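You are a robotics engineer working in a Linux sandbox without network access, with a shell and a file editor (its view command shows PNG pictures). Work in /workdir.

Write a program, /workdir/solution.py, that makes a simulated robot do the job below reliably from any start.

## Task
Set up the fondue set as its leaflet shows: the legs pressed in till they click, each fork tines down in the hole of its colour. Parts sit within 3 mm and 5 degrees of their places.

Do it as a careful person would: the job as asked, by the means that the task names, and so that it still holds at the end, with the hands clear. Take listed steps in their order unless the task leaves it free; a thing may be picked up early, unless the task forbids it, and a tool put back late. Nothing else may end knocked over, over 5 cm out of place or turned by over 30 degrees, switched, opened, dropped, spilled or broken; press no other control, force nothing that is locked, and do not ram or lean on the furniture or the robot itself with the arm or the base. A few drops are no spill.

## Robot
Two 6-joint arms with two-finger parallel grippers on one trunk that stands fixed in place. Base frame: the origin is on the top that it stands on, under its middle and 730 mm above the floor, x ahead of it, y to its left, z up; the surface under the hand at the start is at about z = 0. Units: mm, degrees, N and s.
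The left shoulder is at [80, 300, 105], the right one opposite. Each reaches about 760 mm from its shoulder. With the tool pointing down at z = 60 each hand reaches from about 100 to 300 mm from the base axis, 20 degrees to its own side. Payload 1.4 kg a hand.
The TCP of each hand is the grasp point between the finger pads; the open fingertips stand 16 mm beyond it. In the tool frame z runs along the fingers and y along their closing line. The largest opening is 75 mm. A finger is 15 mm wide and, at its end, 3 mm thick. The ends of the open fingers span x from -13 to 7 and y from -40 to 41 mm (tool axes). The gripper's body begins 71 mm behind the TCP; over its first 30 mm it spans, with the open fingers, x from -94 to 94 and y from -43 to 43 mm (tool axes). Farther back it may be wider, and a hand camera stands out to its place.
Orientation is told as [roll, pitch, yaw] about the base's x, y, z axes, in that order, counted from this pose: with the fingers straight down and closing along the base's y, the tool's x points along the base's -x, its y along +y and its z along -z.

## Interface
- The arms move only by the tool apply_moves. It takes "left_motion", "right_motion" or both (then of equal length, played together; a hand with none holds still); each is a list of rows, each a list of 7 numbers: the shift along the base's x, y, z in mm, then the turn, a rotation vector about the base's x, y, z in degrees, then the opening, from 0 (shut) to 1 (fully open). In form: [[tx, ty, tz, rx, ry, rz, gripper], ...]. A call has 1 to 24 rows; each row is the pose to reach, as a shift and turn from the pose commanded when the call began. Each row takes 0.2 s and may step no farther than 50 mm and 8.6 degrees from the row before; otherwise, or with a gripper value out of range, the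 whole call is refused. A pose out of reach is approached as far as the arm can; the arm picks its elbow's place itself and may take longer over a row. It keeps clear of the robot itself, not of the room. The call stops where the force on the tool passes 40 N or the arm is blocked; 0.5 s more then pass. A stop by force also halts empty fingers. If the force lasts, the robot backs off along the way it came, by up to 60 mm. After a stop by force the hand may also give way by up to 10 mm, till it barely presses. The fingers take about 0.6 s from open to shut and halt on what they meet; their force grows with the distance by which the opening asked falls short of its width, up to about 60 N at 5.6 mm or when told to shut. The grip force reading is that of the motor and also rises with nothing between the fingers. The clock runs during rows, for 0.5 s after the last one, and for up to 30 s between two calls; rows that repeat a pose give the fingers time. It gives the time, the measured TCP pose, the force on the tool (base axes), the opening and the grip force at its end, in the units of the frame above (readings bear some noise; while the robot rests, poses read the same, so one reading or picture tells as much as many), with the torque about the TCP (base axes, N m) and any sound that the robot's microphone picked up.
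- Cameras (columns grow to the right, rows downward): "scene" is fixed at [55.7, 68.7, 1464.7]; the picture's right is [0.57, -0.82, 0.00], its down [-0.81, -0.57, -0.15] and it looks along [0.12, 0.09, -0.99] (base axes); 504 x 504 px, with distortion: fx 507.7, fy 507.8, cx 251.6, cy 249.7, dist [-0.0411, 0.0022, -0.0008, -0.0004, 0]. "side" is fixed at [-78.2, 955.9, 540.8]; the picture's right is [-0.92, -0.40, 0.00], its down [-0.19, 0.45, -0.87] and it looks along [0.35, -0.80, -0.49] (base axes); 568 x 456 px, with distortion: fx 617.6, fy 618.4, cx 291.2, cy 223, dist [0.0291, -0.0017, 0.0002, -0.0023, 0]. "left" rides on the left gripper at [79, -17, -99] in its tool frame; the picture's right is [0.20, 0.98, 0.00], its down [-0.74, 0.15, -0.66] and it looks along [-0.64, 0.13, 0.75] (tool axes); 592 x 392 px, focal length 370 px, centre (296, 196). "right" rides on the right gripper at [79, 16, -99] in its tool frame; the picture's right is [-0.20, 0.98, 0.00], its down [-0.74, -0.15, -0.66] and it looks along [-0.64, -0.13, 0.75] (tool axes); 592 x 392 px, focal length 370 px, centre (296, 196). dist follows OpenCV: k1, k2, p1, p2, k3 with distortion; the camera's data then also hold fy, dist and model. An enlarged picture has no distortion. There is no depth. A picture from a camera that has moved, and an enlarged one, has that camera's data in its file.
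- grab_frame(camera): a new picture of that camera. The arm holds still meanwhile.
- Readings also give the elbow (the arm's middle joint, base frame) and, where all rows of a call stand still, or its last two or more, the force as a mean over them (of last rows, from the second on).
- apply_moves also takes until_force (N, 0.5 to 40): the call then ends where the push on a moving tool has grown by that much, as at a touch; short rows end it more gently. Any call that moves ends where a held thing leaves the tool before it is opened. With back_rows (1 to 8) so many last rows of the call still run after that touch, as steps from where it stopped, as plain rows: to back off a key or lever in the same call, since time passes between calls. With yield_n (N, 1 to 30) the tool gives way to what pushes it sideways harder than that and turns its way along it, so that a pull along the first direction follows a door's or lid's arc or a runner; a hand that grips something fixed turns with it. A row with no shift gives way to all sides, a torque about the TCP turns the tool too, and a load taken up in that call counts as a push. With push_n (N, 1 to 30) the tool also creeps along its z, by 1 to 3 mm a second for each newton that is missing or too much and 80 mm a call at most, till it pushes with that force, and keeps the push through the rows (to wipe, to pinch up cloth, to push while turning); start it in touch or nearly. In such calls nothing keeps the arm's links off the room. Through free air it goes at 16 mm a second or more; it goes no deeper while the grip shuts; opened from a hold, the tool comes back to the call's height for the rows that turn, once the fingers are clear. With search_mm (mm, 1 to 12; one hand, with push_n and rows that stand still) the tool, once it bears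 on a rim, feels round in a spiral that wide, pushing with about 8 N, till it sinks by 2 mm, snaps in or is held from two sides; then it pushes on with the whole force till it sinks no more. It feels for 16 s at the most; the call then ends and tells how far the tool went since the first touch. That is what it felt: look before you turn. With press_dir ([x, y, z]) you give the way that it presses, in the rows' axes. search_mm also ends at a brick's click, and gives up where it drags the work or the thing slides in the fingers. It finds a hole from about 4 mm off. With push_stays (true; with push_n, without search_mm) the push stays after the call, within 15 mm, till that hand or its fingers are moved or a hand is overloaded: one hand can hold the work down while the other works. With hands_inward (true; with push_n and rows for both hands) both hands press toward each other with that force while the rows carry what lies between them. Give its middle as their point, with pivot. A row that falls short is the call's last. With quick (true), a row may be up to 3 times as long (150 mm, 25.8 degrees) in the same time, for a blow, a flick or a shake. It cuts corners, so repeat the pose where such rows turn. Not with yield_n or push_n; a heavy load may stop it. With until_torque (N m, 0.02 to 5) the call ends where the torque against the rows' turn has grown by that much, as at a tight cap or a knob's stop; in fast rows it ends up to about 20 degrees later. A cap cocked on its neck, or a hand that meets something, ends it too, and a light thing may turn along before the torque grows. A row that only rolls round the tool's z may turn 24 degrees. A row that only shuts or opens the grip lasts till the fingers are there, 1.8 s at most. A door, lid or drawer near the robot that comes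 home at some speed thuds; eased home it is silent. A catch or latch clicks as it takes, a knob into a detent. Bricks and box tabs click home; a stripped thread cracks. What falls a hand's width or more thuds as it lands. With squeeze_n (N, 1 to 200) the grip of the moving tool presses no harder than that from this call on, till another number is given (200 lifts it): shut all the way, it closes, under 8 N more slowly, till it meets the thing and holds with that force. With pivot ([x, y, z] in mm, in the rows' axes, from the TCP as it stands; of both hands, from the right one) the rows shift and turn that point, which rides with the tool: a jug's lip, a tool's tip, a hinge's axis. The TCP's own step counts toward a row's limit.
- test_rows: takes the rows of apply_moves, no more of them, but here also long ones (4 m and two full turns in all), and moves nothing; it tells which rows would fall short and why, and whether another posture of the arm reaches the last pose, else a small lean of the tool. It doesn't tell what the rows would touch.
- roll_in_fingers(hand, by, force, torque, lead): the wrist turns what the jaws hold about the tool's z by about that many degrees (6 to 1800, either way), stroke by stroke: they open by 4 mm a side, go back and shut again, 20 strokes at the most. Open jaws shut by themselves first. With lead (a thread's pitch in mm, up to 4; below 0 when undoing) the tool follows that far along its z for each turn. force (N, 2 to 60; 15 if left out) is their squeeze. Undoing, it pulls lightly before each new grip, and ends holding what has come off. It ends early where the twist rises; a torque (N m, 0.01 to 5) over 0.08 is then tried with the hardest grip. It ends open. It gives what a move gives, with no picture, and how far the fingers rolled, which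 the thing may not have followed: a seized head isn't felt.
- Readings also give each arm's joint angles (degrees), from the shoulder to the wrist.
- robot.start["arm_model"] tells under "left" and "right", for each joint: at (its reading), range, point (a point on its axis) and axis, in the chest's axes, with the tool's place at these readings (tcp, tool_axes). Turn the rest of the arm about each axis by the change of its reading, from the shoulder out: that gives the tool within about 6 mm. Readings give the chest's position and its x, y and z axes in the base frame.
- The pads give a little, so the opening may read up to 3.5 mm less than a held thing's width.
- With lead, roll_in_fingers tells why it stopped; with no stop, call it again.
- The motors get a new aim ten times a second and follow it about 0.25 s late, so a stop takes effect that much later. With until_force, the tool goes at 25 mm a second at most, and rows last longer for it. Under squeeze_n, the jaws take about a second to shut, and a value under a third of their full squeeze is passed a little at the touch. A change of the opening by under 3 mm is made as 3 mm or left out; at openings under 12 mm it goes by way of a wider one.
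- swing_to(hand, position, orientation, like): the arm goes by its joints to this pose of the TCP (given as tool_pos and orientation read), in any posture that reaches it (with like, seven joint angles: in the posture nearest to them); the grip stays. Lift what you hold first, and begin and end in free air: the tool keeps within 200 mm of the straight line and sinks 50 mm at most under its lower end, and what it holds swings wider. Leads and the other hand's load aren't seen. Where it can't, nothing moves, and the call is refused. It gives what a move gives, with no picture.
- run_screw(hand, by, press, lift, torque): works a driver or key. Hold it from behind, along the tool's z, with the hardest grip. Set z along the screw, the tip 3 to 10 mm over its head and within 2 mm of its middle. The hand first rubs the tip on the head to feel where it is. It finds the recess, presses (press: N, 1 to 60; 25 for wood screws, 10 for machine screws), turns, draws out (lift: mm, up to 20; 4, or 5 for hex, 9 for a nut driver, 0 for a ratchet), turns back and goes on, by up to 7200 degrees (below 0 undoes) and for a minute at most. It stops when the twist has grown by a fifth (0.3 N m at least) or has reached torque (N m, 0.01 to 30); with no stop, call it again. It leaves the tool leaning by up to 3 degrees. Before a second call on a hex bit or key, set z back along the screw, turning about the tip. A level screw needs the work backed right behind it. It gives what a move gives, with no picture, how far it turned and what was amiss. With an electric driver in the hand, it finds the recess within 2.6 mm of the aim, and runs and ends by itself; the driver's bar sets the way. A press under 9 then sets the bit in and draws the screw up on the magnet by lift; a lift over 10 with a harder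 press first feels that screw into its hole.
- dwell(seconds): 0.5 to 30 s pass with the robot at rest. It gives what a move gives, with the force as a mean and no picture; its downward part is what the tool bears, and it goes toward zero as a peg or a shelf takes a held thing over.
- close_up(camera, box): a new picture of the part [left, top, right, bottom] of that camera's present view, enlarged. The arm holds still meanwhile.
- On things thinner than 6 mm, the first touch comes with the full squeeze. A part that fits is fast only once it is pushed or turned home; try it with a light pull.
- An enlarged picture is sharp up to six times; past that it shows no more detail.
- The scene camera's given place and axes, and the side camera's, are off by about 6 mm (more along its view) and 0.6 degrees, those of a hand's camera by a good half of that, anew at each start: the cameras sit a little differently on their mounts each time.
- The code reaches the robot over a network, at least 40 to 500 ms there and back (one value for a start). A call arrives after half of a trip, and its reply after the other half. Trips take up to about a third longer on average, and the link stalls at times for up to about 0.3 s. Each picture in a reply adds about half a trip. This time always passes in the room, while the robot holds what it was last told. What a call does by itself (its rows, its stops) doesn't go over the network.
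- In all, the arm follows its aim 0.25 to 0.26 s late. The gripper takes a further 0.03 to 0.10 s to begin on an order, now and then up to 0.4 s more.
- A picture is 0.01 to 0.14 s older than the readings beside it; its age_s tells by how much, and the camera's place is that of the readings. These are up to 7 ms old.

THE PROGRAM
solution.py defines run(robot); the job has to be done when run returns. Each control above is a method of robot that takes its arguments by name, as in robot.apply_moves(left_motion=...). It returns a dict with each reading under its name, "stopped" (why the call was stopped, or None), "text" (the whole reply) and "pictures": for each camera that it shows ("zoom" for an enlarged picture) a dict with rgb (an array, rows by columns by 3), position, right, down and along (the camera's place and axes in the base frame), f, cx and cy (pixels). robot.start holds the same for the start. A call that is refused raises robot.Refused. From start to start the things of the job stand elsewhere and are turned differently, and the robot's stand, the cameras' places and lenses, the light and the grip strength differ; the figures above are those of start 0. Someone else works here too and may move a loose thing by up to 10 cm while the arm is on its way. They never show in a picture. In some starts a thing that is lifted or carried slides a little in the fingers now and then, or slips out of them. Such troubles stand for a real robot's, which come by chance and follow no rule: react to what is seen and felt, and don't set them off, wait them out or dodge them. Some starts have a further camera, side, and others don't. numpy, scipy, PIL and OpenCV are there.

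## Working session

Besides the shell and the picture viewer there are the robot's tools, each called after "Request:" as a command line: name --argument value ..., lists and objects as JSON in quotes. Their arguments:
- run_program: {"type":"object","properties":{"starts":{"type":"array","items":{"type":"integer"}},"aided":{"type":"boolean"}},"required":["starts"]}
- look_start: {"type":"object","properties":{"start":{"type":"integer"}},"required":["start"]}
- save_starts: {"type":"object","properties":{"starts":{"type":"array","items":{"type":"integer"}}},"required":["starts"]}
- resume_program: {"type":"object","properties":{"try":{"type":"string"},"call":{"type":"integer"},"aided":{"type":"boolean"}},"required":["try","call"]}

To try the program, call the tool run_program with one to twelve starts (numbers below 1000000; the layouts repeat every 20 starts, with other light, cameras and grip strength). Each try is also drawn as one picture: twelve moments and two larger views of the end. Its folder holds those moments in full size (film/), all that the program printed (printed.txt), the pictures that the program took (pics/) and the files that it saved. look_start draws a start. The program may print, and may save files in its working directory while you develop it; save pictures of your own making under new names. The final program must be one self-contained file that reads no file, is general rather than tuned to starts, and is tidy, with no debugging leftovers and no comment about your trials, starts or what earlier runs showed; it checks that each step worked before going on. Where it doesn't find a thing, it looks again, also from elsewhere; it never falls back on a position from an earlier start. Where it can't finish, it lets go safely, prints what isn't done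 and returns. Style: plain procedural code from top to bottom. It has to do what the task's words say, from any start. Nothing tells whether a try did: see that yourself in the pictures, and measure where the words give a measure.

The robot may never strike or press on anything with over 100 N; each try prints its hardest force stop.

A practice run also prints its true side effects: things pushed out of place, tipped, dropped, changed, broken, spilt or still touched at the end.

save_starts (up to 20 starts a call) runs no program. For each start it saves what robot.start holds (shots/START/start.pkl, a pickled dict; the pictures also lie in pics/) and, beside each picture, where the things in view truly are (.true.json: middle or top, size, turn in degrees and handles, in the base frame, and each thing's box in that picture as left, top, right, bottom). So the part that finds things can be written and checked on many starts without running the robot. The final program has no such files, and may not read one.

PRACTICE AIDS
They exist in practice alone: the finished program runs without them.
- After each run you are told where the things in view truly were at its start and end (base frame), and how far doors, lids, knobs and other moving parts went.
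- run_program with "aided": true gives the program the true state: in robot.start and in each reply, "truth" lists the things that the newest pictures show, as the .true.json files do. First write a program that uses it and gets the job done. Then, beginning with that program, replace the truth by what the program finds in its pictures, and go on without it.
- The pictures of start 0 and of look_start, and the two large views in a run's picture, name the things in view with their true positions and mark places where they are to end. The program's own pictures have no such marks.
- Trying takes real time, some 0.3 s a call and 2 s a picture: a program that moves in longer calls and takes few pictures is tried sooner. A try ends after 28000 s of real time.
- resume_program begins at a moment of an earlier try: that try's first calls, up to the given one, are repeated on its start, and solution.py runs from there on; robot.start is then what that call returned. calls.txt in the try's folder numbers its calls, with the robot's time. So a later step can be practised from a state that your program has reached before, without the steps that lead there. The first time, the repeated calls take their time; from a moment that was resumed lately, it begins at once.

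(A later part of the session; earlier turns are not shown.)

```bash
cd /workdir && cat src/a_core.py src/b_vision.py
```

```text
"""Set up the fondue set as its leaflet shows: cup, tin, lid, three legs, ring, pot and four forks.

The scene camera finds the base and the parts by their outlines, and both arms are calibrated on the base with their
own cameras. The nearer arm then takes one part after the other; the other arm watches where a second view is needed.
Each part is looked at before it is taken, in the fingers and in its place, and is set anew if it isn't right.
Poses are 4 x 4 matrices, in mm, in the robot's base frame as the scene camera sees it.
"""
from functools import partial
from itertools import product

import cv2
import numpy as np
from scipy.ndimage import map_coordinates
from scipy.optimize import least_squares
from scipy.spatial.transform import Rotation

# ------------------------------------------------------------------ geometry

DOWN = np.diag([-1.0, 1.0, -1.0, 1.0])
UP = np.array([0.0, 0.0, 1.0])


class Failed(Exception):
    """A step did not work; the message says why."""


def frame(place=(0, 0, 0), turn=(0, 0, 0)):
    """Pose(s) from a place and a rotation vector in degrees."""
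    place, turn = np.broadcast_arrays(np.asarray(place, float), np.asarray(turn, float))
    pose = np.tile(np.eye(4), place.shape[:-1] + (1, 1))
    pose[..., :3, :3] = Rotation.from_rotvec(turn.reshape(-1, 3) * np.pi / 180).as_matrix().reshape(turn.shape + (3,))
    pose[..., :3, 3] = place
    return pose


def about(axis, degrees):
    """Rotation(s) about the x, y or z axis."""
    return frame(turn=np.multiply.outer(degrees, np.eye(3)['xyz'.index(axis)]))


def tilt(yaw, pitch=0, roll=0):
    """The tool pointing down, leant forward by `pitch` and turned by `yaw`."""
    return about('z', yaw) @ about('y', -np.asarray(pitch)) @ about('x', roll) @ DOWN


def nudge(six):
    return frame(six[..., :3], six[..., 3:])


def six_of(pose):
    turn = Rotation.from_matrix(pose[..., :3, :3]).as_rotvec(degrees=True)
    return np.concatenate([pose[..., :3, 3], turn], -1)


def inverse(pose):
    return np.linalg.inv(pose)


def carry(pose, points):
    """Points moved by a pose, or by each of several poses."""
    return np.asarray(points, float) @ np.swapaxes(pose[..., :3, :3], -1, -2) + pose[..., None, :3, 3]


def raised(pose, height):
    return frame([0, 0, height]) @ pose


def length(vectors):
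    return np.linalg.norm(vectors, axis=-1)


def unit(vectors):
    return vectors / (length(vectors)[..., None] + 1e-12)


def heading(vector):
    return np.degrees(np.arctan2(vector[1], vector[0]))


def angle(a, b):
    return np.degrees(np.arccos(np.clip((unit(a) * unit(b)).sum(-1), -1, 1)))


def swung(pose, axis, direction):
    """The pose turned the shortest way, about its origin, till one of its axes has that direction."""
    turn = unit(np.cross(pose[:3, axis], direction)) * angle(pose[:3, axis], direction)
    return frame(pose[:3, 3], turn) @ frame(-pose[:3, 3]) @ pose


def circle(radius, z=0.0, count=16):
    a = np.linspace(0, 2 * np.pi, count, endpoint=False)
    return np.stack([radius * np.cos(a), radius * np.sin(a), np.full(count, float(z))], 1)


def grid(*axes):
    return np.stack(np.meshgrid(*axes, indexing='ij'), -1).reshape(-1, len(axes)).astype(float)


# ------------------------------------------------------------------ the arm's model

JOINTS = [0, 1, 3, 4, 5, 6]
# What is calibrated, with its expected size: joint zeros, the arm's mount, the camera's mount.
FIT_SPREAD = np.array([2, 1, 1, 4, 4, 4, 12, 12, 8, 0.6, 0.6, 0.01, 3, 3, 5, 0.3, 0.3, 0.3])


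def read_tool(reply, hand):
    turn = Rotation.from_euler('xyz', reply[hand + '_orientation'], degrees=True).as_rotvec(degrees=True)
    return frame(reply[hand + '_tool_pos'], turn) @ DOWN


def read_camera(picture):
    axes = np.array([picture['right'], picture['down'], picture['along']]).T
    return frame(picture['position'], Rotation.from_matrix(axes).as_rotvec(degrees=True))


def describe_arm(robot, hand):
    """Link lengths, limits and present state of one arm."""
    model = robot.start['arm_model'][hand]
    chest = np.array(robot.start['chest position'])
    points, axes = np.array(model['point'])[JOINTS] + chest, np.array(model['axis'])[JOINTS]
    angles = np.array(model['at'])[JOINTS]
    wrist = points[5] + axes[5] * (axes[5] @ (points[4] - points[5]))
    forearm = points[3] - points[2]
    tool = read_tool(robot.start, hand)
    camera = inverse(tool) @ read_camera(robot.start['pictures'][hand])
    camera[:3, 3] = [79, 16.4 * np.sign(camera[1, 3]), -100.3]
    crank, limits = angle(forearm, UP) - angles[1] - angles[2], np.array(model['range'], float)[JOINTS]
    limits[2, 0] = max(limits[2, 0], 6 - crank)
    return {
        'robot': robot, 'hand': hand, 'sign': np.sign(axes[0, 2]),
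        'foot': np.array([*points[0, :2], 0]), 'shoulder': (length((points[1] - points[0])[:2]), points[1, 2]),
        'links': (length(points[2] - points[1]), length(forearm), length(wrist - points[3])),
        'crank': crank, 'limits': limits, 'wrist': np.array(model['tool_axes']) @ (wrist - chest - model['tcp']),
        'camera': camera, 'fit': np.zeros(len(FIT_SPREAD)),
        'command': tool, 'reading': tool, 'reply': robot.start, 'opening': 75.0, 'holds': None, 'held': None,
        'seen': None, 'lifted': tool, 'slid': False, 'lost': False, 'clicked': False}


def link_points(arm, q):
    """Shoulder, elbow and the two wrist joints for joint angles q."""
    azimuth = np.radians(arm['sign'] * q[..., 0])
    slopes = np.radians([q[..., 1], q[..., 1] + q[..., 2] + arm['crank'], q[..., 1:4].sum(-1)])
    radius, z = (np.full(azimuth.shape, v) for v in arm['shoulder'])
    points = []
    for link, slope in zip((0, *arm['links']), (0, *slopes)):
        radius, z = radius + link * np.sin(slope), z + link * np.cos(slope)
        points.append(arm['foot'] + np.stack([radius * np.cos(azimuth), radius * np.sin(azimuth), z], -1))
    return np.stack(points, -2)


def forward(arm, q):
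    sign = arm['sign']
    return (frame(link_points(arm, q)[..., 3, :]) @ about('z', sign * q[..., 0]) @ about('y', q[..., 1:4].sum(-1) - 180)
            @ about('x', sign * (90 - q[..., 4])) @ about('z', -sign * q[..., 5]) @ DOWN @ frame(-arm['wrist']))


def backward(arm, tool):
    """Joint angles for tool pose(s); the elbow's angle is out of range where it can't reach."""
    upper, fore, short = arm['links']
    wrist = carry(tool, [arm['wrist']])[..., 0, :] - arm['foot']
    azimuth = np.degrees(np.arctan2(wrist[..., 1], wrist[..., 0]))
    rest = (about('z', -azimuth) @ tool @ DOWN)[..., :3, :3]
    pitch = np.arctan2(rest[..., 0, 2], rest[..., 2, 2])
    swing = np.degrees(np.arcsin(np.clip(rest[..., 1, 2], -1, 1)))
    roll = np.degrees(np.arctan2(rest[..., 1, 0], rest[..., 1, 1]))
    out = length(wrist[..., :2]) + short * np.sin(pitch) - arm['shoulder'][0]
    high = wrist[..., 2] + short * np.cos(pitch) - arm['shoulder'][1]
    cosine = (out ** 2 + high ** 2 - upper ** 2 - fore ** 2) / (2 * upper * fore)
    bend = np.arccos(np.clip(cosine, -1, 1))
    lean = np.degrees(np.arctan2(out, high) - np.arctan2(fore * np.sin(bend), upper + fore * np.cos(bend)))
    elbow = np.degrees(bend) - arm['crank']
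    sign = arm['sign']
    return np.stack([sign * azimuth, lean, elbow, np.degrees(pitch) + 180 - lean - elbow,
                     90 + sign * swing, -sign * roll], -1)


def mount(arm, fit):
    return frame(arm['foot']) @ nudge(fit[6:12]) @ frame(-arm['foot'])


def true_tool(arm, q, fit=None):
    """Where the tool truly is when the motors read q."""
    fit = arm['fit'] if fit is None else fit
    return mount(arm, fit) @ forward(arm, q + fit[:6])


def hand_camera(arm, fit=None):
    """The hand camera's true pose in the tool's frame."""
    return arm['camera'] @ nudge((arm['fit'] if fit is None else fit)[12:])


def motor_angles(arm, tool):
    return backward(arm, inverse(mount(arm, arm['fit'])) @ tool) - arm['fit'][:6]


def joint_room(arm, q):
    """Degrees left to the nearest joint limit."""
    return np.minimum(q - arm['limits'][:, 0], arm['limits'][:, 1] - q).min(-1)


def angles_now(arm):
    return backward(arm, arm['reading'])


def tool_now(arm):
    return true_tool(arm, angles_now(arm))


def width_now(arm):
    return arm['reply'][arm['hand'] + '_width']


def tool_aim(arm):
    return true_tool(arm, backward(arm, arm['command']))


def held_up(arm):
    """How far the hand is held above its command, which tells how hard it presses."""
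    return (tool_now(arm) - tool_aim(arm))[2, 3]


# ------------------------------------------------------------------ moving

def play(arm, angles):
    """Send the arm through these motor angles, one a row."""
    hand, poses = arm['hand'], forward(arm, np.array(angles))
    for first in range(0, len(poses), 24):
        part = poses[first:first + 24]
        turns = six_of(part @ inverse(arm['command']))[:, 3:]
        rows = np.c_[part[:, :3, 3] - arm['command'][:3, 3], turns, np.full(len(part), arm['opening'] / 75)]
        try:
            reply = arm['robot'].apply_moves(**{hand + '_motion': rows.tolist()})
        except arm['robot'].Refused as why:
            raise Failed(f'a move was refused ({why})')
        arm.update(reply=reply, reading=read_tool(reply, hand), command=part[-1])
        note('play', hand, len(part), reply['clock'], 'at', tool_now(arm)[:3, 3], 'lag', arm['reading'][:3, 3] - part[-1][:3, 3], 'F', reply[hand + '_contact_force'], 'w', reply[hand + '_width'], reply[hand + '_grasp_force'], extra(reply))  # dbg
        arm['clicked'] |= any(word in str(reply.get('heard')) for word in ('snap', 'click'))
        stopped = reply['stopped'] or 'out of reach' in reply['text']
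        if stopped:
            arm['command'] = arm['reading']
        if arm['holds'] and arm['opening'] == 0 and width_now(arm) < PARTS[arm['holds']]['width'] * 0.4:
            name, arm['holds'], arm['lost'] = arm['holds'], None, True
            raise Failed(f'the {name} slipped out of the fingers')
        if stopped:
            raise Failed('the arm was stopped on its way')


def paced(arm, dense, speed):
    """Rows along a dense list of motor angles: about `speed` mm a row at most, easing in and out."""
    poses = forward(arm, dense)
    steps = six_of(inverse(poses[:-1]) @ poses[1:])
    joint_steps = np.abs(np.diff(dense, axis=0)).max(1)
    cost = np.max([length(steps[:, :3]) / speed, length(steps[:, 3:]) / 6.5, joint_steps / min(speed / 4, 9)], 0)
    cost = np.r_[0, np.cumsum(cost + 1e-9)]
    count = int(cost[-1] * 1.15) + 2
    rate = np.minimum(np.minimum(np.arange(1, count + 1), np.arange(count, 0, -1)) / 2, 1)
    marks = np.cumsum(rate) / rate.sum() * cost[-1]
    return np.stack([np.interp(marks, cost, joint) for joint in dense.T], 1)


def straight(start, end, count=24):
    """Poses along a straight line."""
    share = np.linspace(0, 1, count)[:, None]
    return start @ nudge(share * six_of(inverse(start) @ end))


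def glide(arm, tool, speed):
    """Move the tool along a straight line."""
    dense = motor_angles(arm, straight(tool_aim(arm), tool))
    if joint_room(arm, dense[1:]).min() < min(0.3, joint_room(arm, dense[0]) - 0.1):
        raise Failed('a straight move is out of reach')
    play(arm, paced(arm, dense, speed))


def above(arm, tool, most):
    """The tool pose raised by `most`, or by as much of that as the arm can reach; the last quarter only with reach to spare."""
    heights = np.linspace(0, most, 13)
    poses = frame(np.outer(heights + 10 * (heights > 0.8 * most), UP)) @ tool
    return raised(tool, heights[np.flatnonzero(joint_room(arm, motor_angles(arm, poses)) > 0.6).max(initial=0)])


def rebase(arm):
    """In free air: count most of the gap between command and reading as lasting, so that the next move makes up for it."""
    gap = six_of(inverse(arm['command']) @ arm['reading'])
    arm['command'] = arm['command'] @ nudge(gap * (1 - 0.4 / max(length(gap[:3]), 1)))


def rise(arm):
    """Lift the hand straight up, clear of what it may touch, as far as it gets."""
    try:
        glide(arm, above(arm, tool_now(arm), np.clip(270 - tool_now(arm)[2, 3], 0, 55)), 10)
    except Failed:
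        if arm['lost']:
            raise
    rebase(arm)


def set_opening(arm, opening):
    arm['opening'] = float(opening)
    play(arm, [backward(arm, arm['command'])] * 2)
    return width_now(arm)


# ------------------------------------------------------------------ pictures

def make_view(picture, pose, fingers=()):
    """A picture with its camera's true pose; `fingers` are convex sets of points that hide a part of it."""
    view = {'rgb': cv2.GaussianBlur(picture['rgb'].astype(np.float32), (0, 0), 0.7), 'pose': pose, 'slopes': {},
            'f': np.array([picture['f'], picture.get('fy', picture['f'])]), 'solids': [],
            'centre': np.array([picture['cx'], picture['cy']]), 'dist': picture.get('dist'),
            'clear': np.zeros(picture['rgb'].shape[:2], np.uint8)}
    view['clear'][3:-3, 3:-3] = 1
    for points in fingers:
        local = carry(inverse(pose), points)
        pixels = np.clip(to_pixels(view, local[local[:, 2] > 5]), -20000, 20000)
        cv2.fillConvexPoly(view['clear'], cv2.convexHull(pixels.astype(np.int32)), 0)
    return view


def to_pixels(view, local):
    flat = local[..., :2] / np.maximum(local[..., 2:], 1)
    if view['dist'] is not None:
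        k1, k2, p1, p2, k3 = view['dist']
        x, y, r2 = flat[..., 0], flat[..., 1], np.minimum((flat ** 2).sum(-1), 2)
        flat = flat * (1 + k1 * r2 + k2 * r2 ** 2 + k3 * r2 ** 3)[..., None] + np.stack(
            [2 * p1 * x * y + p2 * (r2 + 2 * x * x), p1 * (r2 + 2 * y * y) + 2 * p2 * x * y], -1)
    return view['centre'] + view['f'] * flat


def project(view, points, pose=np.eye(4)):
    return to_pixels(view, carry(inverse(view['pose']) @ pose, points))


def pick_pixels(image, pixels):
    x = np.clip(np.rint(pixels[..., 0]), 0, image.shape[1] - 1).astype(int)
    y = np.clip(np.rint(pixels[..., 1]), 0, image.shape[0] - 1).astype(int)
    return image[y, x]


def pixels_per_mm(view, place):
    return view['f'][0] / max(length(place - view['pose'][:3, 3]), 1)


# An outline is a table with a row for each edge point: place, tangent, outward direction, and the
# colour by which its inside exceeds its outside (ANY: just some change of colour).
ANY, LIGHT, DARK = np.zeros(3), np.ones(3) / 3 ** 0.5, -np.ones(3) / 3 ** 0.5
BLUE, GREEN, YELLOW, RED = unit(np.array([[-1, -0.2, 0.7], [-1, 0.3, -0.3], [0.4, 0.3, -1], [0.3, -1, -0.7]]))


def round_edge(radius, z, tint, count=40, at=(0, 0), inward=False):
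    out = circle(1, 0, count)
    return np.c_[out * radius + [*at, z], np.cross(UP, out), -out if inward else out, np.tile(tint, (count, 1))]


def straight_edge(a, b, out, tint, count=12):
    a, b = np.array(a, float), np.array(b, float)
    return np.c_[np.linspace(a, b, count), np.tile([*unit(b - a), *out, *tint], (count, 1))]


def rounded_edge(a, b, out, radius, eye, tint, count):
    """One side of the silhouette of a rounded bar from a to b."""
    a, b = np.array(a, float), np.array(b, float)
    normal = unit(np.cross(b - a, eye - (a + b) / 2))
    normal *= np.sign(normal @ out)
    return straight_edge(a + normal * radius, b + normal * radius, normal, tint, count)


def half(edge, eye, near):
    """The part of a round edge that faces the eye, or that faces away."""
    facing = (edge[:, 6:9] * unit((eye - edge[:, :3]) * [1, 1, 0])).sum(1)
    return edge[facing > 0.1] if near else edge[facing < -0.1]


def can_edge(radius, low, high, eye, tint, counts=(40, 4), ends=(-1, 1)):
    """The silhouette of a cylinder round the z axis: its two sides and the arcs of its ends."""
    if length(eye[:2]) < radius * 1.5:
        return round_edge(radius, high if eye[2] > high else low, tint, counts[0])
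    spread = np.degrees(np.arccos(radius / length(eye[:2])))
    rows = [straight_edge(out * radius + UP * (low + 2.5), out * radius + UP * (high - 2.5), out, tint, counts[1])
            for out in about('z', heading(eye) + np.array([spread, -spread]))[:, :3, 0]]
    for end in ends:
        z = high if end > 0 else low
        rows.append(half(round_edge(radius, z, tint, counts[0]), eye, (eye[2] - z) * end < 0))
        rows[-1][:, 8] = end
    return np.vstack(rows)


def in_sight(solids, eyes, points, slack=-0.8):
    """Whether nothing solid lies between the points and the eyes."""
    rays = eyes - points
    steps = np.minimum(np.cumsum(np.linspace(1.5, 6, 70)), length(rays)[..., None] - 25)
    return gaps_to(solids, points[..., None, :] + unit(rays)[..., None, :] * steps[..., None], 10.0).min(-1) > slack


def visible_edges(view, thing, pose):
    eye = view['pose'][:3, 3]
    edges = thing['shape'](carry(inverse(pose), [eye])[0])
    return edges[in_sight(view['solids'] + put_at(pose, thing['solids']), eye, carry(pose, edges[:, :3]))]


def edge_on(view, thing, pose):
    """Whether a flat thing is seen so nearly from its side that any straight edge would pass for it."""
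    return thing.get('flat', False) and angle(pose[:3, 2], (view['pose'] - pose)[:3, 3]) > 64


def drawn(view, edges, poses):
    """An outline's pixels, tangents and outward normals in a view."""
    pixels = project(view, edges[:, :3], poses)
    along, out = (project(view, edges[:, :3] + 0.1 * edges[:, k:k + 3], poses) - pixels for k in (3, 6))
    along = unit(along)
    normals = along[..., ::-1] * [1, -1]
    return pixels, along, normals * np.where((normals * out).sum(-1) < 0, -1, 1)[..., None]


def edge_slopes(view, blur):
    """The picture's edges, from -127 to 127; those that an earlier picture from the same place also shows count little."""
    if blur not in view['slopes']:
        soft = cv2.GaussianBlur(np.log(view['rgb'] + 25), (0, 0), blur)
        slopes = -np.stack(np.gradient(soft, axis=(1, 0)), -1) * (blur + 0.7)
        size = partial(np.linalg.norm, axis=(2, 3), keepdims=True)
        slopes /= size(slopes) + 0.035
        if 'earlier' in view:
            change = slopes - edge_slopes(view['earlier'], blur) / np.float32(127)
            slopes *= np.clip(size(change) / (size(slopes) + 0.1) * 1.5, 0.4, 1)
        view['slopes'][blur] = np.int8(np.rint(slopes * 127))
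    return view['slopes'][blur]


def best_match(view, edges, poses, step):
    """How well an outline matches the picture's edges (0 to 1) at each of some poses about `step` mm apart."""
    blur = max(round(1.2 * step * pixels_per_mm(view, poses[:, :3, 3].mean(0))) / 2, 0.5)
    plain, scores = length(edges[:, 9:]) == 0, []
    for part in np.array_split(poses, len(poses) // 1000 + 1):
        pixels, along, normals = drawn(view, edges, part)
        slopes = pick_pixels(edge_slopes(view, blur), pixels) / 127
        across, lengthwise = (slopes[..., 0] * v[..., :1] + slopes[..., 1] * v[..., 1:] for v in (normals, along))
        fits = np.where(plain, length(across), (across * edges[:, 9:]).sum(-1) * 1.2) - length(lengthwise)
        seen = pick_pixels(view['clear'], pixels)
        scores.append(((np.maximum(fits, -0.2) * seen).sum(1), seen.sum(1)))
    sums, counts = np.concatenate(scores, 1)
    return sums / np.maximum(counts, max(0.8 * np.percentile(counts, 75), 20))


def coloured_share(view, thing, pose):
    """How much of a thing's outline has a strong colour just inside."""
    pixels, _, normals = drawn(view, visible_edges(view, thing, pose), pose)
    pixels = pixels - normals * 4 * pixels_per_mm(view, pose[:3, 3])
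    red, _, blue = np.log(pick_pixels(view['rgb'], pixels)[pick_pixels(view['clear'], pixels) > 0] + 25).T
    return (np.abs(red - blue - 0.04) > 0.17).sum() / max(len(red), 1)


def search_pose(views, thing, guess, spread, axes):
    """The best matching pose within `spread` (mm and degrees in `axes`) of a guess, found from coarse to fine."""
    random, spread, rest = np.random.default_rng(0), np.array(spread, float), inverse(axes) @ guess
    step = max(spread[:3].max() / 5, 1.2)
    sixes = random.uniform(-1, 1, (2500, 6)) * spread
    sixes[0], pose = 0, guess
    for share in (0.3, 0.18, 0.1, 0.05, 0):
        poses = axes @ nudge(sixes) @ rest
        scores = np.mean([best_match(view, visible_edges(view, thing, pose), poses, step) for view in views], 0)
        best, pose = sixes[np.argsort(-scores)[:25]], poses[scores.argmax()]
        sixes = np.clip(np.tile(best, (24, 1)) + random.normal(0, share, (600, 6)) * spread, -spread, spread)
        sixes[:25], step = best, max(step * 0.65, 0.7)
    if thing.get('coloured'):
        scores *= min(2 * max(coloured_share(view, thing, pose) for view in views), 1)
    return pose, scores.max()


def nearest_edges(view, edges, pixels, normals, reach):
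    """For each outline point the offset to the best edge along its normal, and whether there is one."""
    steps = np.arange(-reach - 1.5, reach + 1.51, 0.5)
    spots = pixels[:, None] + normals[:, None] * steps[:, None]
    colours = np.stack([map_coordinates(view['rgb'][..., c], [spots[..., 1], spots[..., 0]], order=1, mode='nearest')
                        for c in range(3)], -1)
    change, tints = colours[:, :-2] - colours[:, 2:], edges[:, None, 9:]
    strength = np.where(length(tints) == 0, length(change), (change * tints).sum(-1))
    before, here, after, steps = strength[:, :-2], strength[:, 1:-1], strength[:, 2:], steps[2:-2]
    peaks = (here >= before) & (here > after) & (here > 4)
    best = np.argmax(peaks * np.sqrt(np.abs(here)) * np.exp(-(steps / reach) ** 2), 1)
    before, here, after, found = (v[np.arange(len(edges)), best] for v in (before, here, after, peaks))
    return steps[best] + 0.25 * np.clip((before - after) / (before - 2 * here + after - 1e-9), -1, 1), found


def fit_outline(views, thing, guess, spread, reach=3.0, axes=None, start=None):
    """Fit a thing's outline to the edges in some views.

    `spread` is how far the pose may be from `guess` (mm and degrees in `axes`, else in its own), `reach`
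    how far off the outline may be at `start` (mm). Returns the pose, the share of visible points that
    lie on an edge, and how well the pictures fix each of the six numbers, as an information matrix."""
    spread, axes = np.maximum(np.array(spread, float), 1e-3), guess if axes is None else axes
    rest = inverse(axes) @ guess
    six = np.zeros(6) if start is None else six_of(inverse(axes) @ start @ inverse(rest))
    trials = np.vstack([np.zeros(6), np.eye(6) * 0.02])
    outlines = [visible_edges(view, thing, axes @ nudge(six) @ rest) for view in views]
    for share in (1, 0.7, 0.5, 0.35, 0.25, 0.18, 0.1):
        rows, gaps, scales, visible, pose = [], [], [], 0, axes @ nudge(six) @ rest
        for view, edges in zip(views, outlines):
            pixels, _, normals = drawn(view, edges, pose)
            seen = pick_pixels(view['clear'], pixels) > 0
            edges, pixels, normals, visible = edges[seen], pixels[seen], normals[seen], visible + seen.sum()
            scale = pixels_per_mm(view, pose[:3, 3])
            span = round(max(reach * share * scale, 1.5) * 2) / 2
            offsets, found = nearest_edges(view, edges, pixels, normals, span)
            moved = project(view, edges[found, :3], axes @ nudge(six + trials) @ rest)
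            rows.append(((moved[1:] - moved[0]) * normals[found]).sum(-1).T / 0.02)
            gaps.append(offsets[found])
            scales.append(np.full(found.sum(), max(span / 4, 0.12 * scale)))
        scales = np.concatenate(scales)
        rows, gaps, step = np.vstack(rows) / scales[:, None], np.concatenate(gaps) / scales, np.zeros(6)
        for width in (3, 2, 1.5, 1, 1, 1):
            weights = 0.3 / (1 + ((gaps - rows @ step) / width) ** 2) ** 2
            information = rows.T @ (rows * weights[:, None])
            step = np.linalg.solve(information + np.diag(spread ** -2), rows.T @ (weights * gaps) - six / spread ** 2)
        six = six + step
    quality = (np.abs(gaps - rows @ step) < 1.7).sum() / max(visible, 25)
    pose = axes @ nudge(six) @ rest
    mark('fit', [(v.get('id'), drawn(v, e, pose)[0], pick_pixels(v['clear'], drawn(v, e, pose)[0]), drawn(v, e, guess)[0], getattr(thing['shape'], '__name__', 'fork_shape'), quality, v['pose'], pose) for v, e in zip(views, outlines)])  # dbg
    return pose, quality, information


def outline_length(view, thing, pose):
    """A measure of how many pixels of a thing's outline lie on edges."""
    edges = visible_edges(view, thing, pose)
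    pixels, _, normals = drawn(view, edges, pose)
    offsets, found = nearest_edges(view, edges, pixels, normals, 2)
    stretch = length(project(view, edges[:, :3] + edges[:, 3:6], pose) - pixels)
    return (stretch * found * pick_pixels(view['clear'], pixels) / (1 + offsets ** 2)).sum() + 1


def take_picture(robot, camera, box=None):
    if box is None:
        return robot.grab_frame(camera=camera)['pictures'][camera]
    return robot.close_up(camera=camera, box=[int(v) for v in box])['pictures']['zoom']


def zoom_box(robot, camera, pose, points):
    """The part of a camera's picture that holds these points, or None if that is nearly all of it."""
    picture = robot.start['pictures'][camera]
    size = np.array(picture['rgb'].shape[1::-1])
    pixels = np.clip(project(make_view(picture, pose), points), 0, size)
    share = max((np.ptp(pixels, axis=0) / size).max(), 1 / 6)
    if share > 0.85:
        return None
    corner = np.clip((pixels.min(0) + pixels.max(0) - share * size) / 2, 0, size * (1 - share))
    return [*corner, *(corner + share * size)]


def hand_view(arm, points=None):
    """A picture from the hand's camera, enlarged round `points` if they are given."""
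    robot, hand = arm['robot'], arm['hand']
    robot.dwell(seconds=0.5)  # the hand comes to rest later than the readings do
    box = None if points is None else zoom_box(robot, hand, tool_now(arm) @ hand_camera(arm), points)
    picture = take_picture(robot, hand, box)
    arm['reading'] = read_camera(picture) @ inverse(arm['camera'])
    tool = tool_now(arm)
    view = make_view(picture, tool @ hand_camera(arm), [carry(tool, part) for part in hand_hulls(width_now(arm))])
    view['id'] = DEV['n']  # dbg
    return dict(view, hand=hand, tool=tool, angles=angles_now(arm))
```

```bash
cd /workdir && cat src/c_parts.py src/d_plan.py
```

```text
# ------------------------------------------------------------------ the set's parts
# Each part's frame has its origin in the middle of its foot and z up, as it stands in the finished set.
# The base's frame has its origin on the table, under the middle of the burner's seat.

BOARD_TOP = 10.0
SOCKETS = circle(58, 41.3, 3)
HOLES = {'red': 54, 'yellow': 18, 'green': -18, 'blue': -54}
HOLE_ROW, BLOCK_TOP, HOLE_DEPTH, HOLE_PLAY = -117.0, 80.0, 48.0, 2.4
TINTS = {'red': RED, 'yellow': YELLOW, 'green': GREEN, 'blue': BLUE}
FINGERTIP = np.array([1.5, 0, 16])


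def solid(low, high, radius=0.0, half=(0, 0), at=(0, 0), hollow=-1e4, lean=0):
    """An upright cylinder, tube or box."""
    return frame([*at, 0], [0, lean, 0]), np.array(half, float), radius, hollow, low, high


def base_shape(_eye):
    return np.vstack([round_edge(31.67, 34.4, LIGHT, 50)] + [round_edge(12.63, 41.3, LIGHT, 24, s[:2]) for s in SOCKETS]
                     + [round_edge(12.33, BLOCK_TOP, TINTS[c], 24, (x, HOLE_ROW)) for c, x in HOLES.items()])


def cup_shape(eye):
    rim = [half(round_edge(26, 27.5, LIGHT), eye, True), round_edge(23.5, 27.8, LIGHT, inward=True)]
    return np.vstack([can_edge(26, 1.2, 27.5, eye, ANY, (40, 6))] + (rim if angle(eye - UP * 28, UP) < 75 else []))


def tin_shape(eye):
    top = [round_edge(18.4, 30, BLUE)]
    return np.vstack([can_edge(21.2, 1.4, 29.6, eye, ANY, (40, 6))] + (top if angle(eye - UP * 30, UP) < 75 else []))


def lid_shape(eye):
    dots = [round_edge(3.4, 16.8, LIGHT, 8, spot[:2]) for spot in circle(20, 0, 8)]
    return np.vstack([can_edge(29.6, 0.8, 15.6, eye, ANY), round_edge(8.05, 28.3, LIGHT, 16), *dots])


def leg_shape(eye):
    return np.vstack([can_edge(7.95, 0, 81, eye, DARK, (20, 20)), can_edge(3.3, 82, 92.7, eye, DARK, (12, 3), [1])])


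def ring_shape(eye):
    return np.vstack([round_edge(54.1, 12, ANY, 60), round_edge(43.85, 12, ANY, 60),
                      half(round_edge(54.1, 0, ANY, 40), eye, True)])


def pot_shape(eye):
    rim = round_edge(59.8, 62.3, RED, 80)
    handles = [rounded_edge([x * 10.7, y * 62, 51.4], [x * 10.7, y * 72.5, 51.4], [x, 0, 0], 5.75, eye, RED, 7)
               for x in (-1, 1) for y in (-1, 1)]
    handles += [rounded_edge([-10, y * 72.75, 51.4], [10, y * 72.75, 51.4], [0, y, 0], 5.75, eye, RED, 7) for y in (-1, 1)]
    return np.vstack([round_edge(55.1, 62.5, RED, 80, inward=True), half(rim[np.abs(rim[:, 0]) > 20], eye, False), *handles])


def fork_shape(eye, tint):
    """The sides of the shaft, and the sides and ends of the handle, whose edges are rounded by 3 mm."""
    corners, sight = grid([-2, 2], [-3.2, 3.2], [0]), unit(eye * [1, 1, 0])
    across, rows = np.cross(UP, sight), []
    for out in (across, -across):
        side = corners[np.argmax(corners @ out)] + out * 3
        rows += [straight_edge(side + UP * 118, side + UP * 173, out, tint, 16),
                 straight_edge(out * 2 + UP * 26, out * 2 + UP * 105, out, ANY, 12)]
    for z, out in ((114.7, -UP), (175, UP)):
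        ray = unit(eye - UP * z)
        end = UP * z - sight * (corners @ sight).max() * np.sign(ray @ out) + unit(out - ray * (ray @ out)) * 3
        rows.append(straight_edge(end - across * 2.5, end + across * 2.5, out, tint, 5))
    return np.vstack(rows)


def grasps(tip, pitches, yaws=(0,), cost=0.0):
    """Tool poses in a part's frame with the fingertips at `tip`, turned about its axis, each with a cost."""
    return [(about('z', yaw) @ frame(tip) @ tilt(0, pitch) @ frame(-FINGERTIP), cost + abs(pitch - pitches[0]) / 100)
            for yaw in yaws for pitch in pitches]


def side_grasps(height, beyond, pitches):
    """Grasps for a part that has fallen over, with the fingertips `beyond` its axis."""
    return [grasp for pitch in pitches for sign in (1, -1)
            for grasp in grasps([sign * beyond, 0, height], [sign * pitch], cost=1.5)]


ROUND, TWO_WAYS = about('z', np.arange(0, 360, 10)), about('z', [0, 180])
LEANS = (5, 10, 15, 20, 25, 30, 0, -5, -10, -15, -20)
# width: across the grip; opening: to get round it; rise: straight up from where it lies; entry: straight down into its place;
# middle: the height on its axis about which it is looked for; rests: the ways it can lie, as lean and the middle's height;
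# stand: how far its stand raises it; let_go: how far over its place it is let go; match: the least that shows it is there;
# within: how many mm and degrees it may be seen from its place, at the height `judged`;
# flip: where its foot is if a lying one is mistaken end for end; follows: the part, with some play, that it has to fit.
KINDS = {
    'cup': dict(shape=cup_shape, solids=[solid(0, 28, 26, hollow=23.5), solid(0, 3.5, 25)], spins=ROUND,
                grasps=grasps([0, 0, 11], LEANS) + side_grasps(14, 6, (40, 50, 130, 140, 165)),
                width=52, opening=70, rise=45, entry=8, middle=18, rests=[(0, 18), (90, 26), (180, 10)], match=0.45,
                flip=28),
    'tin': dict(shape=tin_shape, solids=[solid(0, 30, 21.2)], spins=ROUND,
                grasps=(grasps([0, 0, 22], LEANS) + grasps([0, 0, 26.5], (0, 5), cost=1)
                        + side_grasps(15, 6, (40, 50, 130, 140, 165))),
                width=43, opening=60, rise=45, entry=20, middle=20, rests=[(0, 20), (90, 21.5), (180, 10)], let_go=5.5,
                match=0.5, flip=30, coloured=True, follows='cup'),
    'lid': dict(shape=lid_shape, solids=[solid(0, 16, 29.6), solid(15, 29, 8)], spins=ROUND, grasps=grasps([0, 0, 19], LEANS),
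                width=16, opening=34, rise=45, entry=14, middle=15, rests=[(0, 15)], yaws=(0, 15, 30), match=0.52,
                within=(2.4, 5), follows='tin'),
    'leg': dict(shape=leg_shape, solids=[solid(0, 81.5, 8), solid(81, 94, 3.3)], spins=ROUND,
                grasps=grasps([0, 0, 58], LEANS) + side_grasps(60, 4, (50, 60, 70, 90)),
                width=16, opening=34, rise=55, entry=14, middle=50, rests=[(0, 50), (90, 8)], stand=2, match=0.5, flip=94),
    'ring': dict(shape=ring_shape, solids=[solid(0, 12, 54, hollow=43)], spins=ROUND,
                 grasps=sum((grasps([0, y, 2 + abs(pitch) / 12], [pitch], cost=pitch / 150 if pitch > 0 else 1)
                             for y in (-48, 48) for pitch in (*range(10, 65, 5), 0, -10, -20)), []),
                 width=12, opening=30, rise=45, entry=14, middle=12, rests=[(0, 12)], match=0.42, flat=True),
    'pot': dict(shape=pot_shape, spins=TWO_WAYS,
                solids=[solid(8, 62, 59, hollow=54.5), solid(0, 10, 40), solid(7, 14, 55),
                        *(solid(47, 55, half=(15, 10), at=(0, y)) for y in (-68, 68))],
                grasps=sum((grasps([0, y, 38], (15, 20, 25, 30, 35, 10, 5, 0), (-90, -70, -55, -45, -35, 35, 45, 55, 70, 90))
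                            for y in (-56, 56)), []),
                width=6, opening=26, rise=50, entry=12, middle=60, rests=[(0, 60)], yaws=range(0, 180, 10), match=0.42,
                within=(2.7, 3.5)),
    **{f'{colour} fork': dict(
        shape=partial(fork_shape, tint=tint), solids=[solid(0, 112, 1.9), solid(112, 178, 3, half=(1.8, 3))], spins=TWO_WAYS,
        grasps=(grasps([7, 0, 140], (65, 70, 60, 55, 50, 75, 90)) + grasps([-7, 0, 144], (-90, -100, -110, -80), cost=0.2)
                + grasps([1, 0, 140], (65, 70, 60, 55, 75), cost=0.1) + grasps([-2, 0, 144], (-90, -100, -110), cost=0.2)),
        width=13, opening=28, rise=45, entry=49, middle=140, rests=[(90, 5)], stand=12, match=0.39,
        within=(3.5, 2.2), judged=89, flip=290, step=2, hue=unit(tint - tint.mean()))
       for colour, tint in TINTS.items()}}

# The leaflet's steps in order: the part's kind and its place in the base's frame.
STEPS = {'cup': ('cup', [0, 0, 27.3]), 'tin': ('tin', [0, 0, 31.7]), 'lid': ('lid', [0, 0, 48.7]),
         **{f'leg {k + 1}': ('leg', [*SOCKETS[k, :2], 28]) for k in range(3)},
         'ring': ('ring', [0, 0, 110]), 'pot': ('pot', [0, 0, 115]),
         **{f'{colour} fork': (f'{colour} fork', [x, HOLE_ROW, BLOCK_TOP - HOLE_DEPTH]) for colour, x in HOLES.items()}}
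PARTS = {name: dict(KINDS[kind], kind=kind.split()[-1], goal=frame(place)) for name, (kind, place) in STEPS.items()}

BASE = dict(shape=base_shape, middle=0, yaws=range(-60, 61, 5),
            solids=[solid(0, 27, half=(80, 115), at=(4, -25)), solid(0, 34.4, 31.7),
                    solid(0, BLOCK_TOP, half=(72, 16), at=(0, HOLE_ROW)), *(solid(0, 41.3, 12.7, at=s[:2]) for s in SOCKETS)])
TABLE = solid(-50, 0, half=(2000, 2000))
BOARD_MIDDLE, BOARD_HALF = np.array([-60, -25]), np.array([163, 330])
# Round the base: its work board, the leaflet that leans behind it, room for other things beside and behind them,
# and the unknown beyond the table.
SURROUNDINGS = [solid(-50, BOARD_TOP, half=BOARD_HALF, at=BOARD_MIDDLE),
                solid(-20, 345, half=(40, 235), at=(165, -35), lean=36), solid(0, 190, half=(150, 900), at=(320, 0)),
                solid(0, 115, half=(250, 200), at=(0, 565)), solid(0, 115, half=(250, 200), at=(0, -600)),
                solid(0, 2000, half=(500, 500), at=(440, -1240)), solid(0, 2000, half=(500, 2000), at=(830, 0))]


# ------------------------------------------------------------------ keeping clear

# A finger's cross-sections: tool z, least and greatest tool x, thickness.
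FINGER = np.array([[-70, -94, 8, 27], [-55, -94, 8, 27], [-30, -35, 8, 17], [0, -13, 7, 6.5], [16, -4, 7, 3]])


def hand_hulls(width):
    """The fingers and the gripper's plate as convex sets of points in the tool's frame, a little enlarged."""
    finger = np.vstack([grid([low - 1, high + 1], [width / 2 - 0.7, width / 2 + thick + 1], [z + 0.7])
                        for z, low, high, thick in FINGER[1:]])
    return [finger, finger * [1, -1, 1], grid([-94, 22], [-70, 70], [-70, -80])]


def hand_balls(arm, opening):
    """The hand as balls in the tool's frame: x, y, z, radius."""
    balls = []
    for z in (16, 8, 0, -10, -20, -30, -42, -55, -70):
        low, high, thick = (np.interp(z, FINGER[:, 0], FINGER[:, k]) for k in (1, 2, 3))
        sides = np.outer([-1, 1], [opening / 2, opening / 2 + thick]).ravel()
        balls.append(grid(np.linspace(low, high, int((high - low) / 18) + 2), sides, [z], [0]))
    lens = arm['camera'][:3, 3]
    return np.vstack([*balls, grid([-84, -50, -20, 10], [-33, 0, 33], [-80], [11]), grid([-44], [0], [-105, -135], [35]),
                      np.linspace([*lens + [7, 0, -8], 18], [0, 0, -135, 10], 5)])


def put_at(pose, solids):
    return [(pose @ own, *rest) for own, *rest in solids]


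def surface_points(solids, spacing=30):
    points = []
    for pose, size, radius, _, low, high in solids:
        outline = grid(*np.outer(size + radius, [-1, 1]), [0]) if size.any() else circle(radius, 0, int(6 * radius / spacing) + 3)
        points += [carry(pose, outline + UP * z) for z in np.linspace(low, high, int((high - low) / 30) + 2)]
    return np.vstack(points)


def gaps_to(solids, points, far=110.0):
    """The distance of each point from the nearest solid, up to `far`."""
    flat = points.reshape(-1, 3).astype(np.float32)
    least = np.full(len(flat), far, np.float32)
    for pose, size, radius, hollow, low, high in solids:
        x, y, z = np.float32(pose[:3, :3].T) @ (flat - np.float32(pose[:3, 3])).T
        x, y, up = np.abs(x) - size[0], np.abs(y) - size[1], np.maximum(z - high, low - z)
        near = np.flatnonzero((np.maximum(x, y) < least + radius) & (up < least))
        x, y, up = x[near], y[near], up[near]
        out = np.hypot(np.maximum(x, 0), np.maximum(y, 0)) + np.minimum(np.maximum(x, y), 0)
        side = np.maximum(out - radius, hollow - out)
        least[near] = np.minimum(least[near], np.where(np.minimum(side, up) > 0, np.hypot(side, up), np.maximum(side, up)))
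    return least.reshape(points.shape[:-1])


def rod(a, b, radius):
    return swung(frame(a), 2, b - a), np.zeros(2), radius, -1e4, -radius / 2, length(b - a) + radius / 2


def arm_solids(arm):
    """The whole arm where it stands now."""
    tool, joints = tool_now(arm), carry(mount(arm, arm['fit']), link_points(arm, angles_now(arm)))
    hand = [solid(-170, -70, 40, at=(-44, 0)), solid(-90, -30, half=(57, width_now(arm) / 2 + 28), at=(-37, 0)),
            solid(-30, 16, half=(22, width_now(arm) / 2 + 15), at=(-13, 0)),
            solid(-140, -88, half=(55, 18), at=(50, arm['camera'][1, 3]))]
    return [rod(a, b, 42) for a, b in zip(joints, joints[1:])] + put_at(tool, hand)


def grown(solids, margin):
    return [(pose, size, radius + margin, hollow, low - margin, high + margin)
            for pose, size, radius, hollow, low, high in solids]


def load_solids(arm, without=None):
    return [] if arm['holds'] in (None, without) else put_at(tool_now(arm) @ arm['held'], PARTS[arm['holds']]['solids'])


def set_solids(job, without=None):
    """The base and the parts, as far as it is known where they are."""
    solids = put_at(job['base'], BASE['solids']) + job['stands']
    for name, pose in job['things'].items():
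        solids += [] if name == without else put_at(pose, PARTS[name]['solids'])
    return solids


def obstacles(job, arm, without=None):
    """Everything that this arm has to keep clear of."""
    solids = [TABLE, solid(0, 75, 48), solid(0, 900, 28)]
    for other in job['arms']:
        solids += put_at(mount(other, other['fit']) @ frame(other['foot']), [solid(0, 135, 42), solid(0, 6, half=(36, 100))])
        solids += [] if other is arm else grown(arm_solids(other), 22) + load_solids(other, without)
    return solids + put_at(job['base'], SURROUNDINGS) + set_solids(job, without)


def arm_gaps(arm, q, solids, balls):
    """For motor angles q: the gaps between the solids or the upper arm and each of the hand's balls, then the links'."""
    joints = carry(mount(arm, arm['fit']), link_points(arm, q))
    hand = carry(true_tool(arm, q), balls[:, :3])
    links = np.einsum('pj,njk->npk', [[0, 1, 0, 0], [0, .7, .3, 0], [0, .35, .65, 0], [0, 0, 1, 0], [0, 0, 0, 1]], joints)
    upper, rest = joints[:, 1:2] - joints[:, :1], hand - joints[:, :1]
    share = np.clip((rest * upper).sum(-1) / (upper ** 2).sum(-1), 0, 1)
    own = length(rest - share[..., None] * upper) - 38
    return np.c_[np.minimum(gaps_to(solids, hand), own) - balls[:, 3], gaps_to(solids, links) - 42]


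def merit(arm, tools, solids, opening, headroom):
    """How well the hand can stand at each pose and up to `headroom` above it: about 1 is good, under 0 impossible."""
    shape, tools = tools.shape[:-2], tools.reshape(-1, 4, 4)
    q = np.stack([motor_angles(arm, raised(tools, height)) for height in (0, headroom / 3, headroom)])
    value = np.minimum((joint_room(arm, q).min(0) - 1) / 5, 1)
    balls, able = hand_balls(arm, opening), np.flatnonzero(value > 0)
    wanted = np.r_[np.minimum(1.5 + length(balls[:, :3] - FINGERTIP - balls[:, :3] * [0, 1, 0]) / 10, 10), [15] * 5]
    for level in q:
        if len(able):
            room = (arm_gaps(arm, level[able], solids, balls) / wanted).min(1)
            value[able] = np.minimum(value[able], (room - 0.25) / 0.75)
            able = able[value[able] > 0]
    awkward = (np.abs(q[0, :, 5]) / 400 + np.abs(q[0, :, 4] - 90) / 400)
    return np.where(value > 0, value * (1 - awkward), -1).reshape(shape)


def detours(arm, start, goal):
    """Pairs of postures by which the arm might go from start to goal: ever higher arcs, then ever wider ones at random."""
    for up, inward, early in [(0, 0, 0.3), *grid([40, 80, 130, 200], [0, 70, -50], [0.15, 0])]:
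        tools = forward(arm, np.array([start + (goal - start) * early, goal - (goal - start) * early]))
        corners = backward(arm, frame(UP * up - inward * unit((tools[:, :3, 3] - arm['foot']) * [1, 1, 0])) @ tools)
        if corners[:, 2].min() >= arm['limits'][2, 0]:
            yield corners
    random = np.random.default_rng(0)
    for spread in np.linspace(8, 40, 150):
        shares = np.sort(random.uniform(size=(2, 6)), 0)
        yield start + (goal - start) * shares + random.normal(0, spread, 6) * [1, 1, 1, 1, 0.5, 0]


def route(job, arm, goal):
    """Motor angles, closely spaced, along the clearest of some ways from the present command to `goal`."""
    start, solids = backward(arm, arm['command']), obstacles(job, arm)
    balls = hand_balls(arm, max(arm['opening'], width_now(arm) * bool(arm['holds'])))
    balls = balls[(balls[:, 3] > 0) | (np.arange(len(balls)) % 3 == 0) | (balls[:, 2] > 10)]
    if arm['holds']:
        load = carry(arm['held'], surface_points(PARTS[arm['holds']]['solids']))
        balls = np.vstack([balls, np.c_[load, np.zeros(len(load))]])
    ends = arm_gaps(arm, np.array([start, goal]), solids, balls).min(1)
    best = None
    for tried, corners in enumerate(detours(arm, start, goal)):
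        corners = np.vstack([start, np.clip(corners, arm['limits'][:, 0] + 1, arm['limits'][:, 1] - 1), goal])
        dense = np.vstack([np.linspace(a, b, count, endpoint=False)
                           for a, b, count in zip(corners, corners[1:], (9, 24, 9))] + [goal])
        way = np.r_[0, np.cumsum(length(np.diff(forward(arm, dense)[:, :3, 3], axis=0)))]
        gaps = arm_gaps(arm, dense, solids, balls).min(1)
        wanted = np.minimum(np.minimum(ends[0] + way / 3, ends[1] + (way[-1] - way) / 3), 28)
        short = max((wanted - gaps).max(), 0)
        cost = way[-1] + 25 * short + 1e4 * (gaps < np.minimum(wanted - 2, 6)).any()
        if best is None or cost < best[0]:
            best = cost, dense
        if best[0] < 1e4 and (short < 3 and cost == best[0] or tried >= 24):
            break
    note('route', best and best[0], 'ends', ends, 'tried', tried)  # dbg
    if best is None or best[0] > 1e4:
        raise Failed('there is no free way for the arm')
    return best[1]


def travel(job, arm, tool, speed=35.0):
    goal = motor_angles(arm, tool)
    if joint_room(arm, goal) < 0:
        raise Failed('a pose is out of reach')
    play(arm, [*paced(arm, route(job, arm, goal), speed), goal, goal])  # the last rows let it come to rest
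    rebase(arm)


def reaches(job, arm, tool):
    """Travel to a pose that the job can do without. Returns whether the arm got there."""
    try:
        travel(job, arm, tool)
        return True
    except Failed:
        rise(arm)
        return False


def folded(arm, swing):
    """Motor angles of the arm drawn in, and swung by so many degrees to its own side."""
    return np.array([swing * np.sign(arm['foot'][1]) * arm['sign'], -15, 97, 84, 90, 0])


def park(job, arm, swing):
    if np.abs(angles_now(arm) - folded(arm, swing)).max() > 3:
        play(arm, paced(arm, route(job, arm, folded(arm, swing)), 45))


def grasp_tools(name, pose):
    """The tool poses for a part at `pose`, by spin and grasp."""
    return pose @ PARTS[name]['spins'][:, None] @ np.array([tool for tool, _ in PARTS[name]['grasps']])


def taking_merits(job, name, pose):
    """How well each spin and grasp serves for taking the part at `pose`."""
    arm, part = job['arms'][0], PARTS[name]
    solids = obstacles(job, arm, name) + put_at(pose, part['solids'])
    return merit(arm, grasp_tools(name, pose), solids, part['opening'], part['rise'])


def placing_merits(job, name, place, tools):
    """How well each tool pose serves for leaving the part at `place`. A leg is pressed in from above only."""
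    arm, part = job['arms'][0], PARTS[name]
    value = merit(arm, tools, obstacles(job, arm, name), part['width'] + 8, part['entry'] + 20)
    pressed = part['kind'] == 'leg' and near_goal(job, name, place)
    return np.where(pressed & (angle(tools[..., :3, 2], -UP) > 40), -1, value)
```

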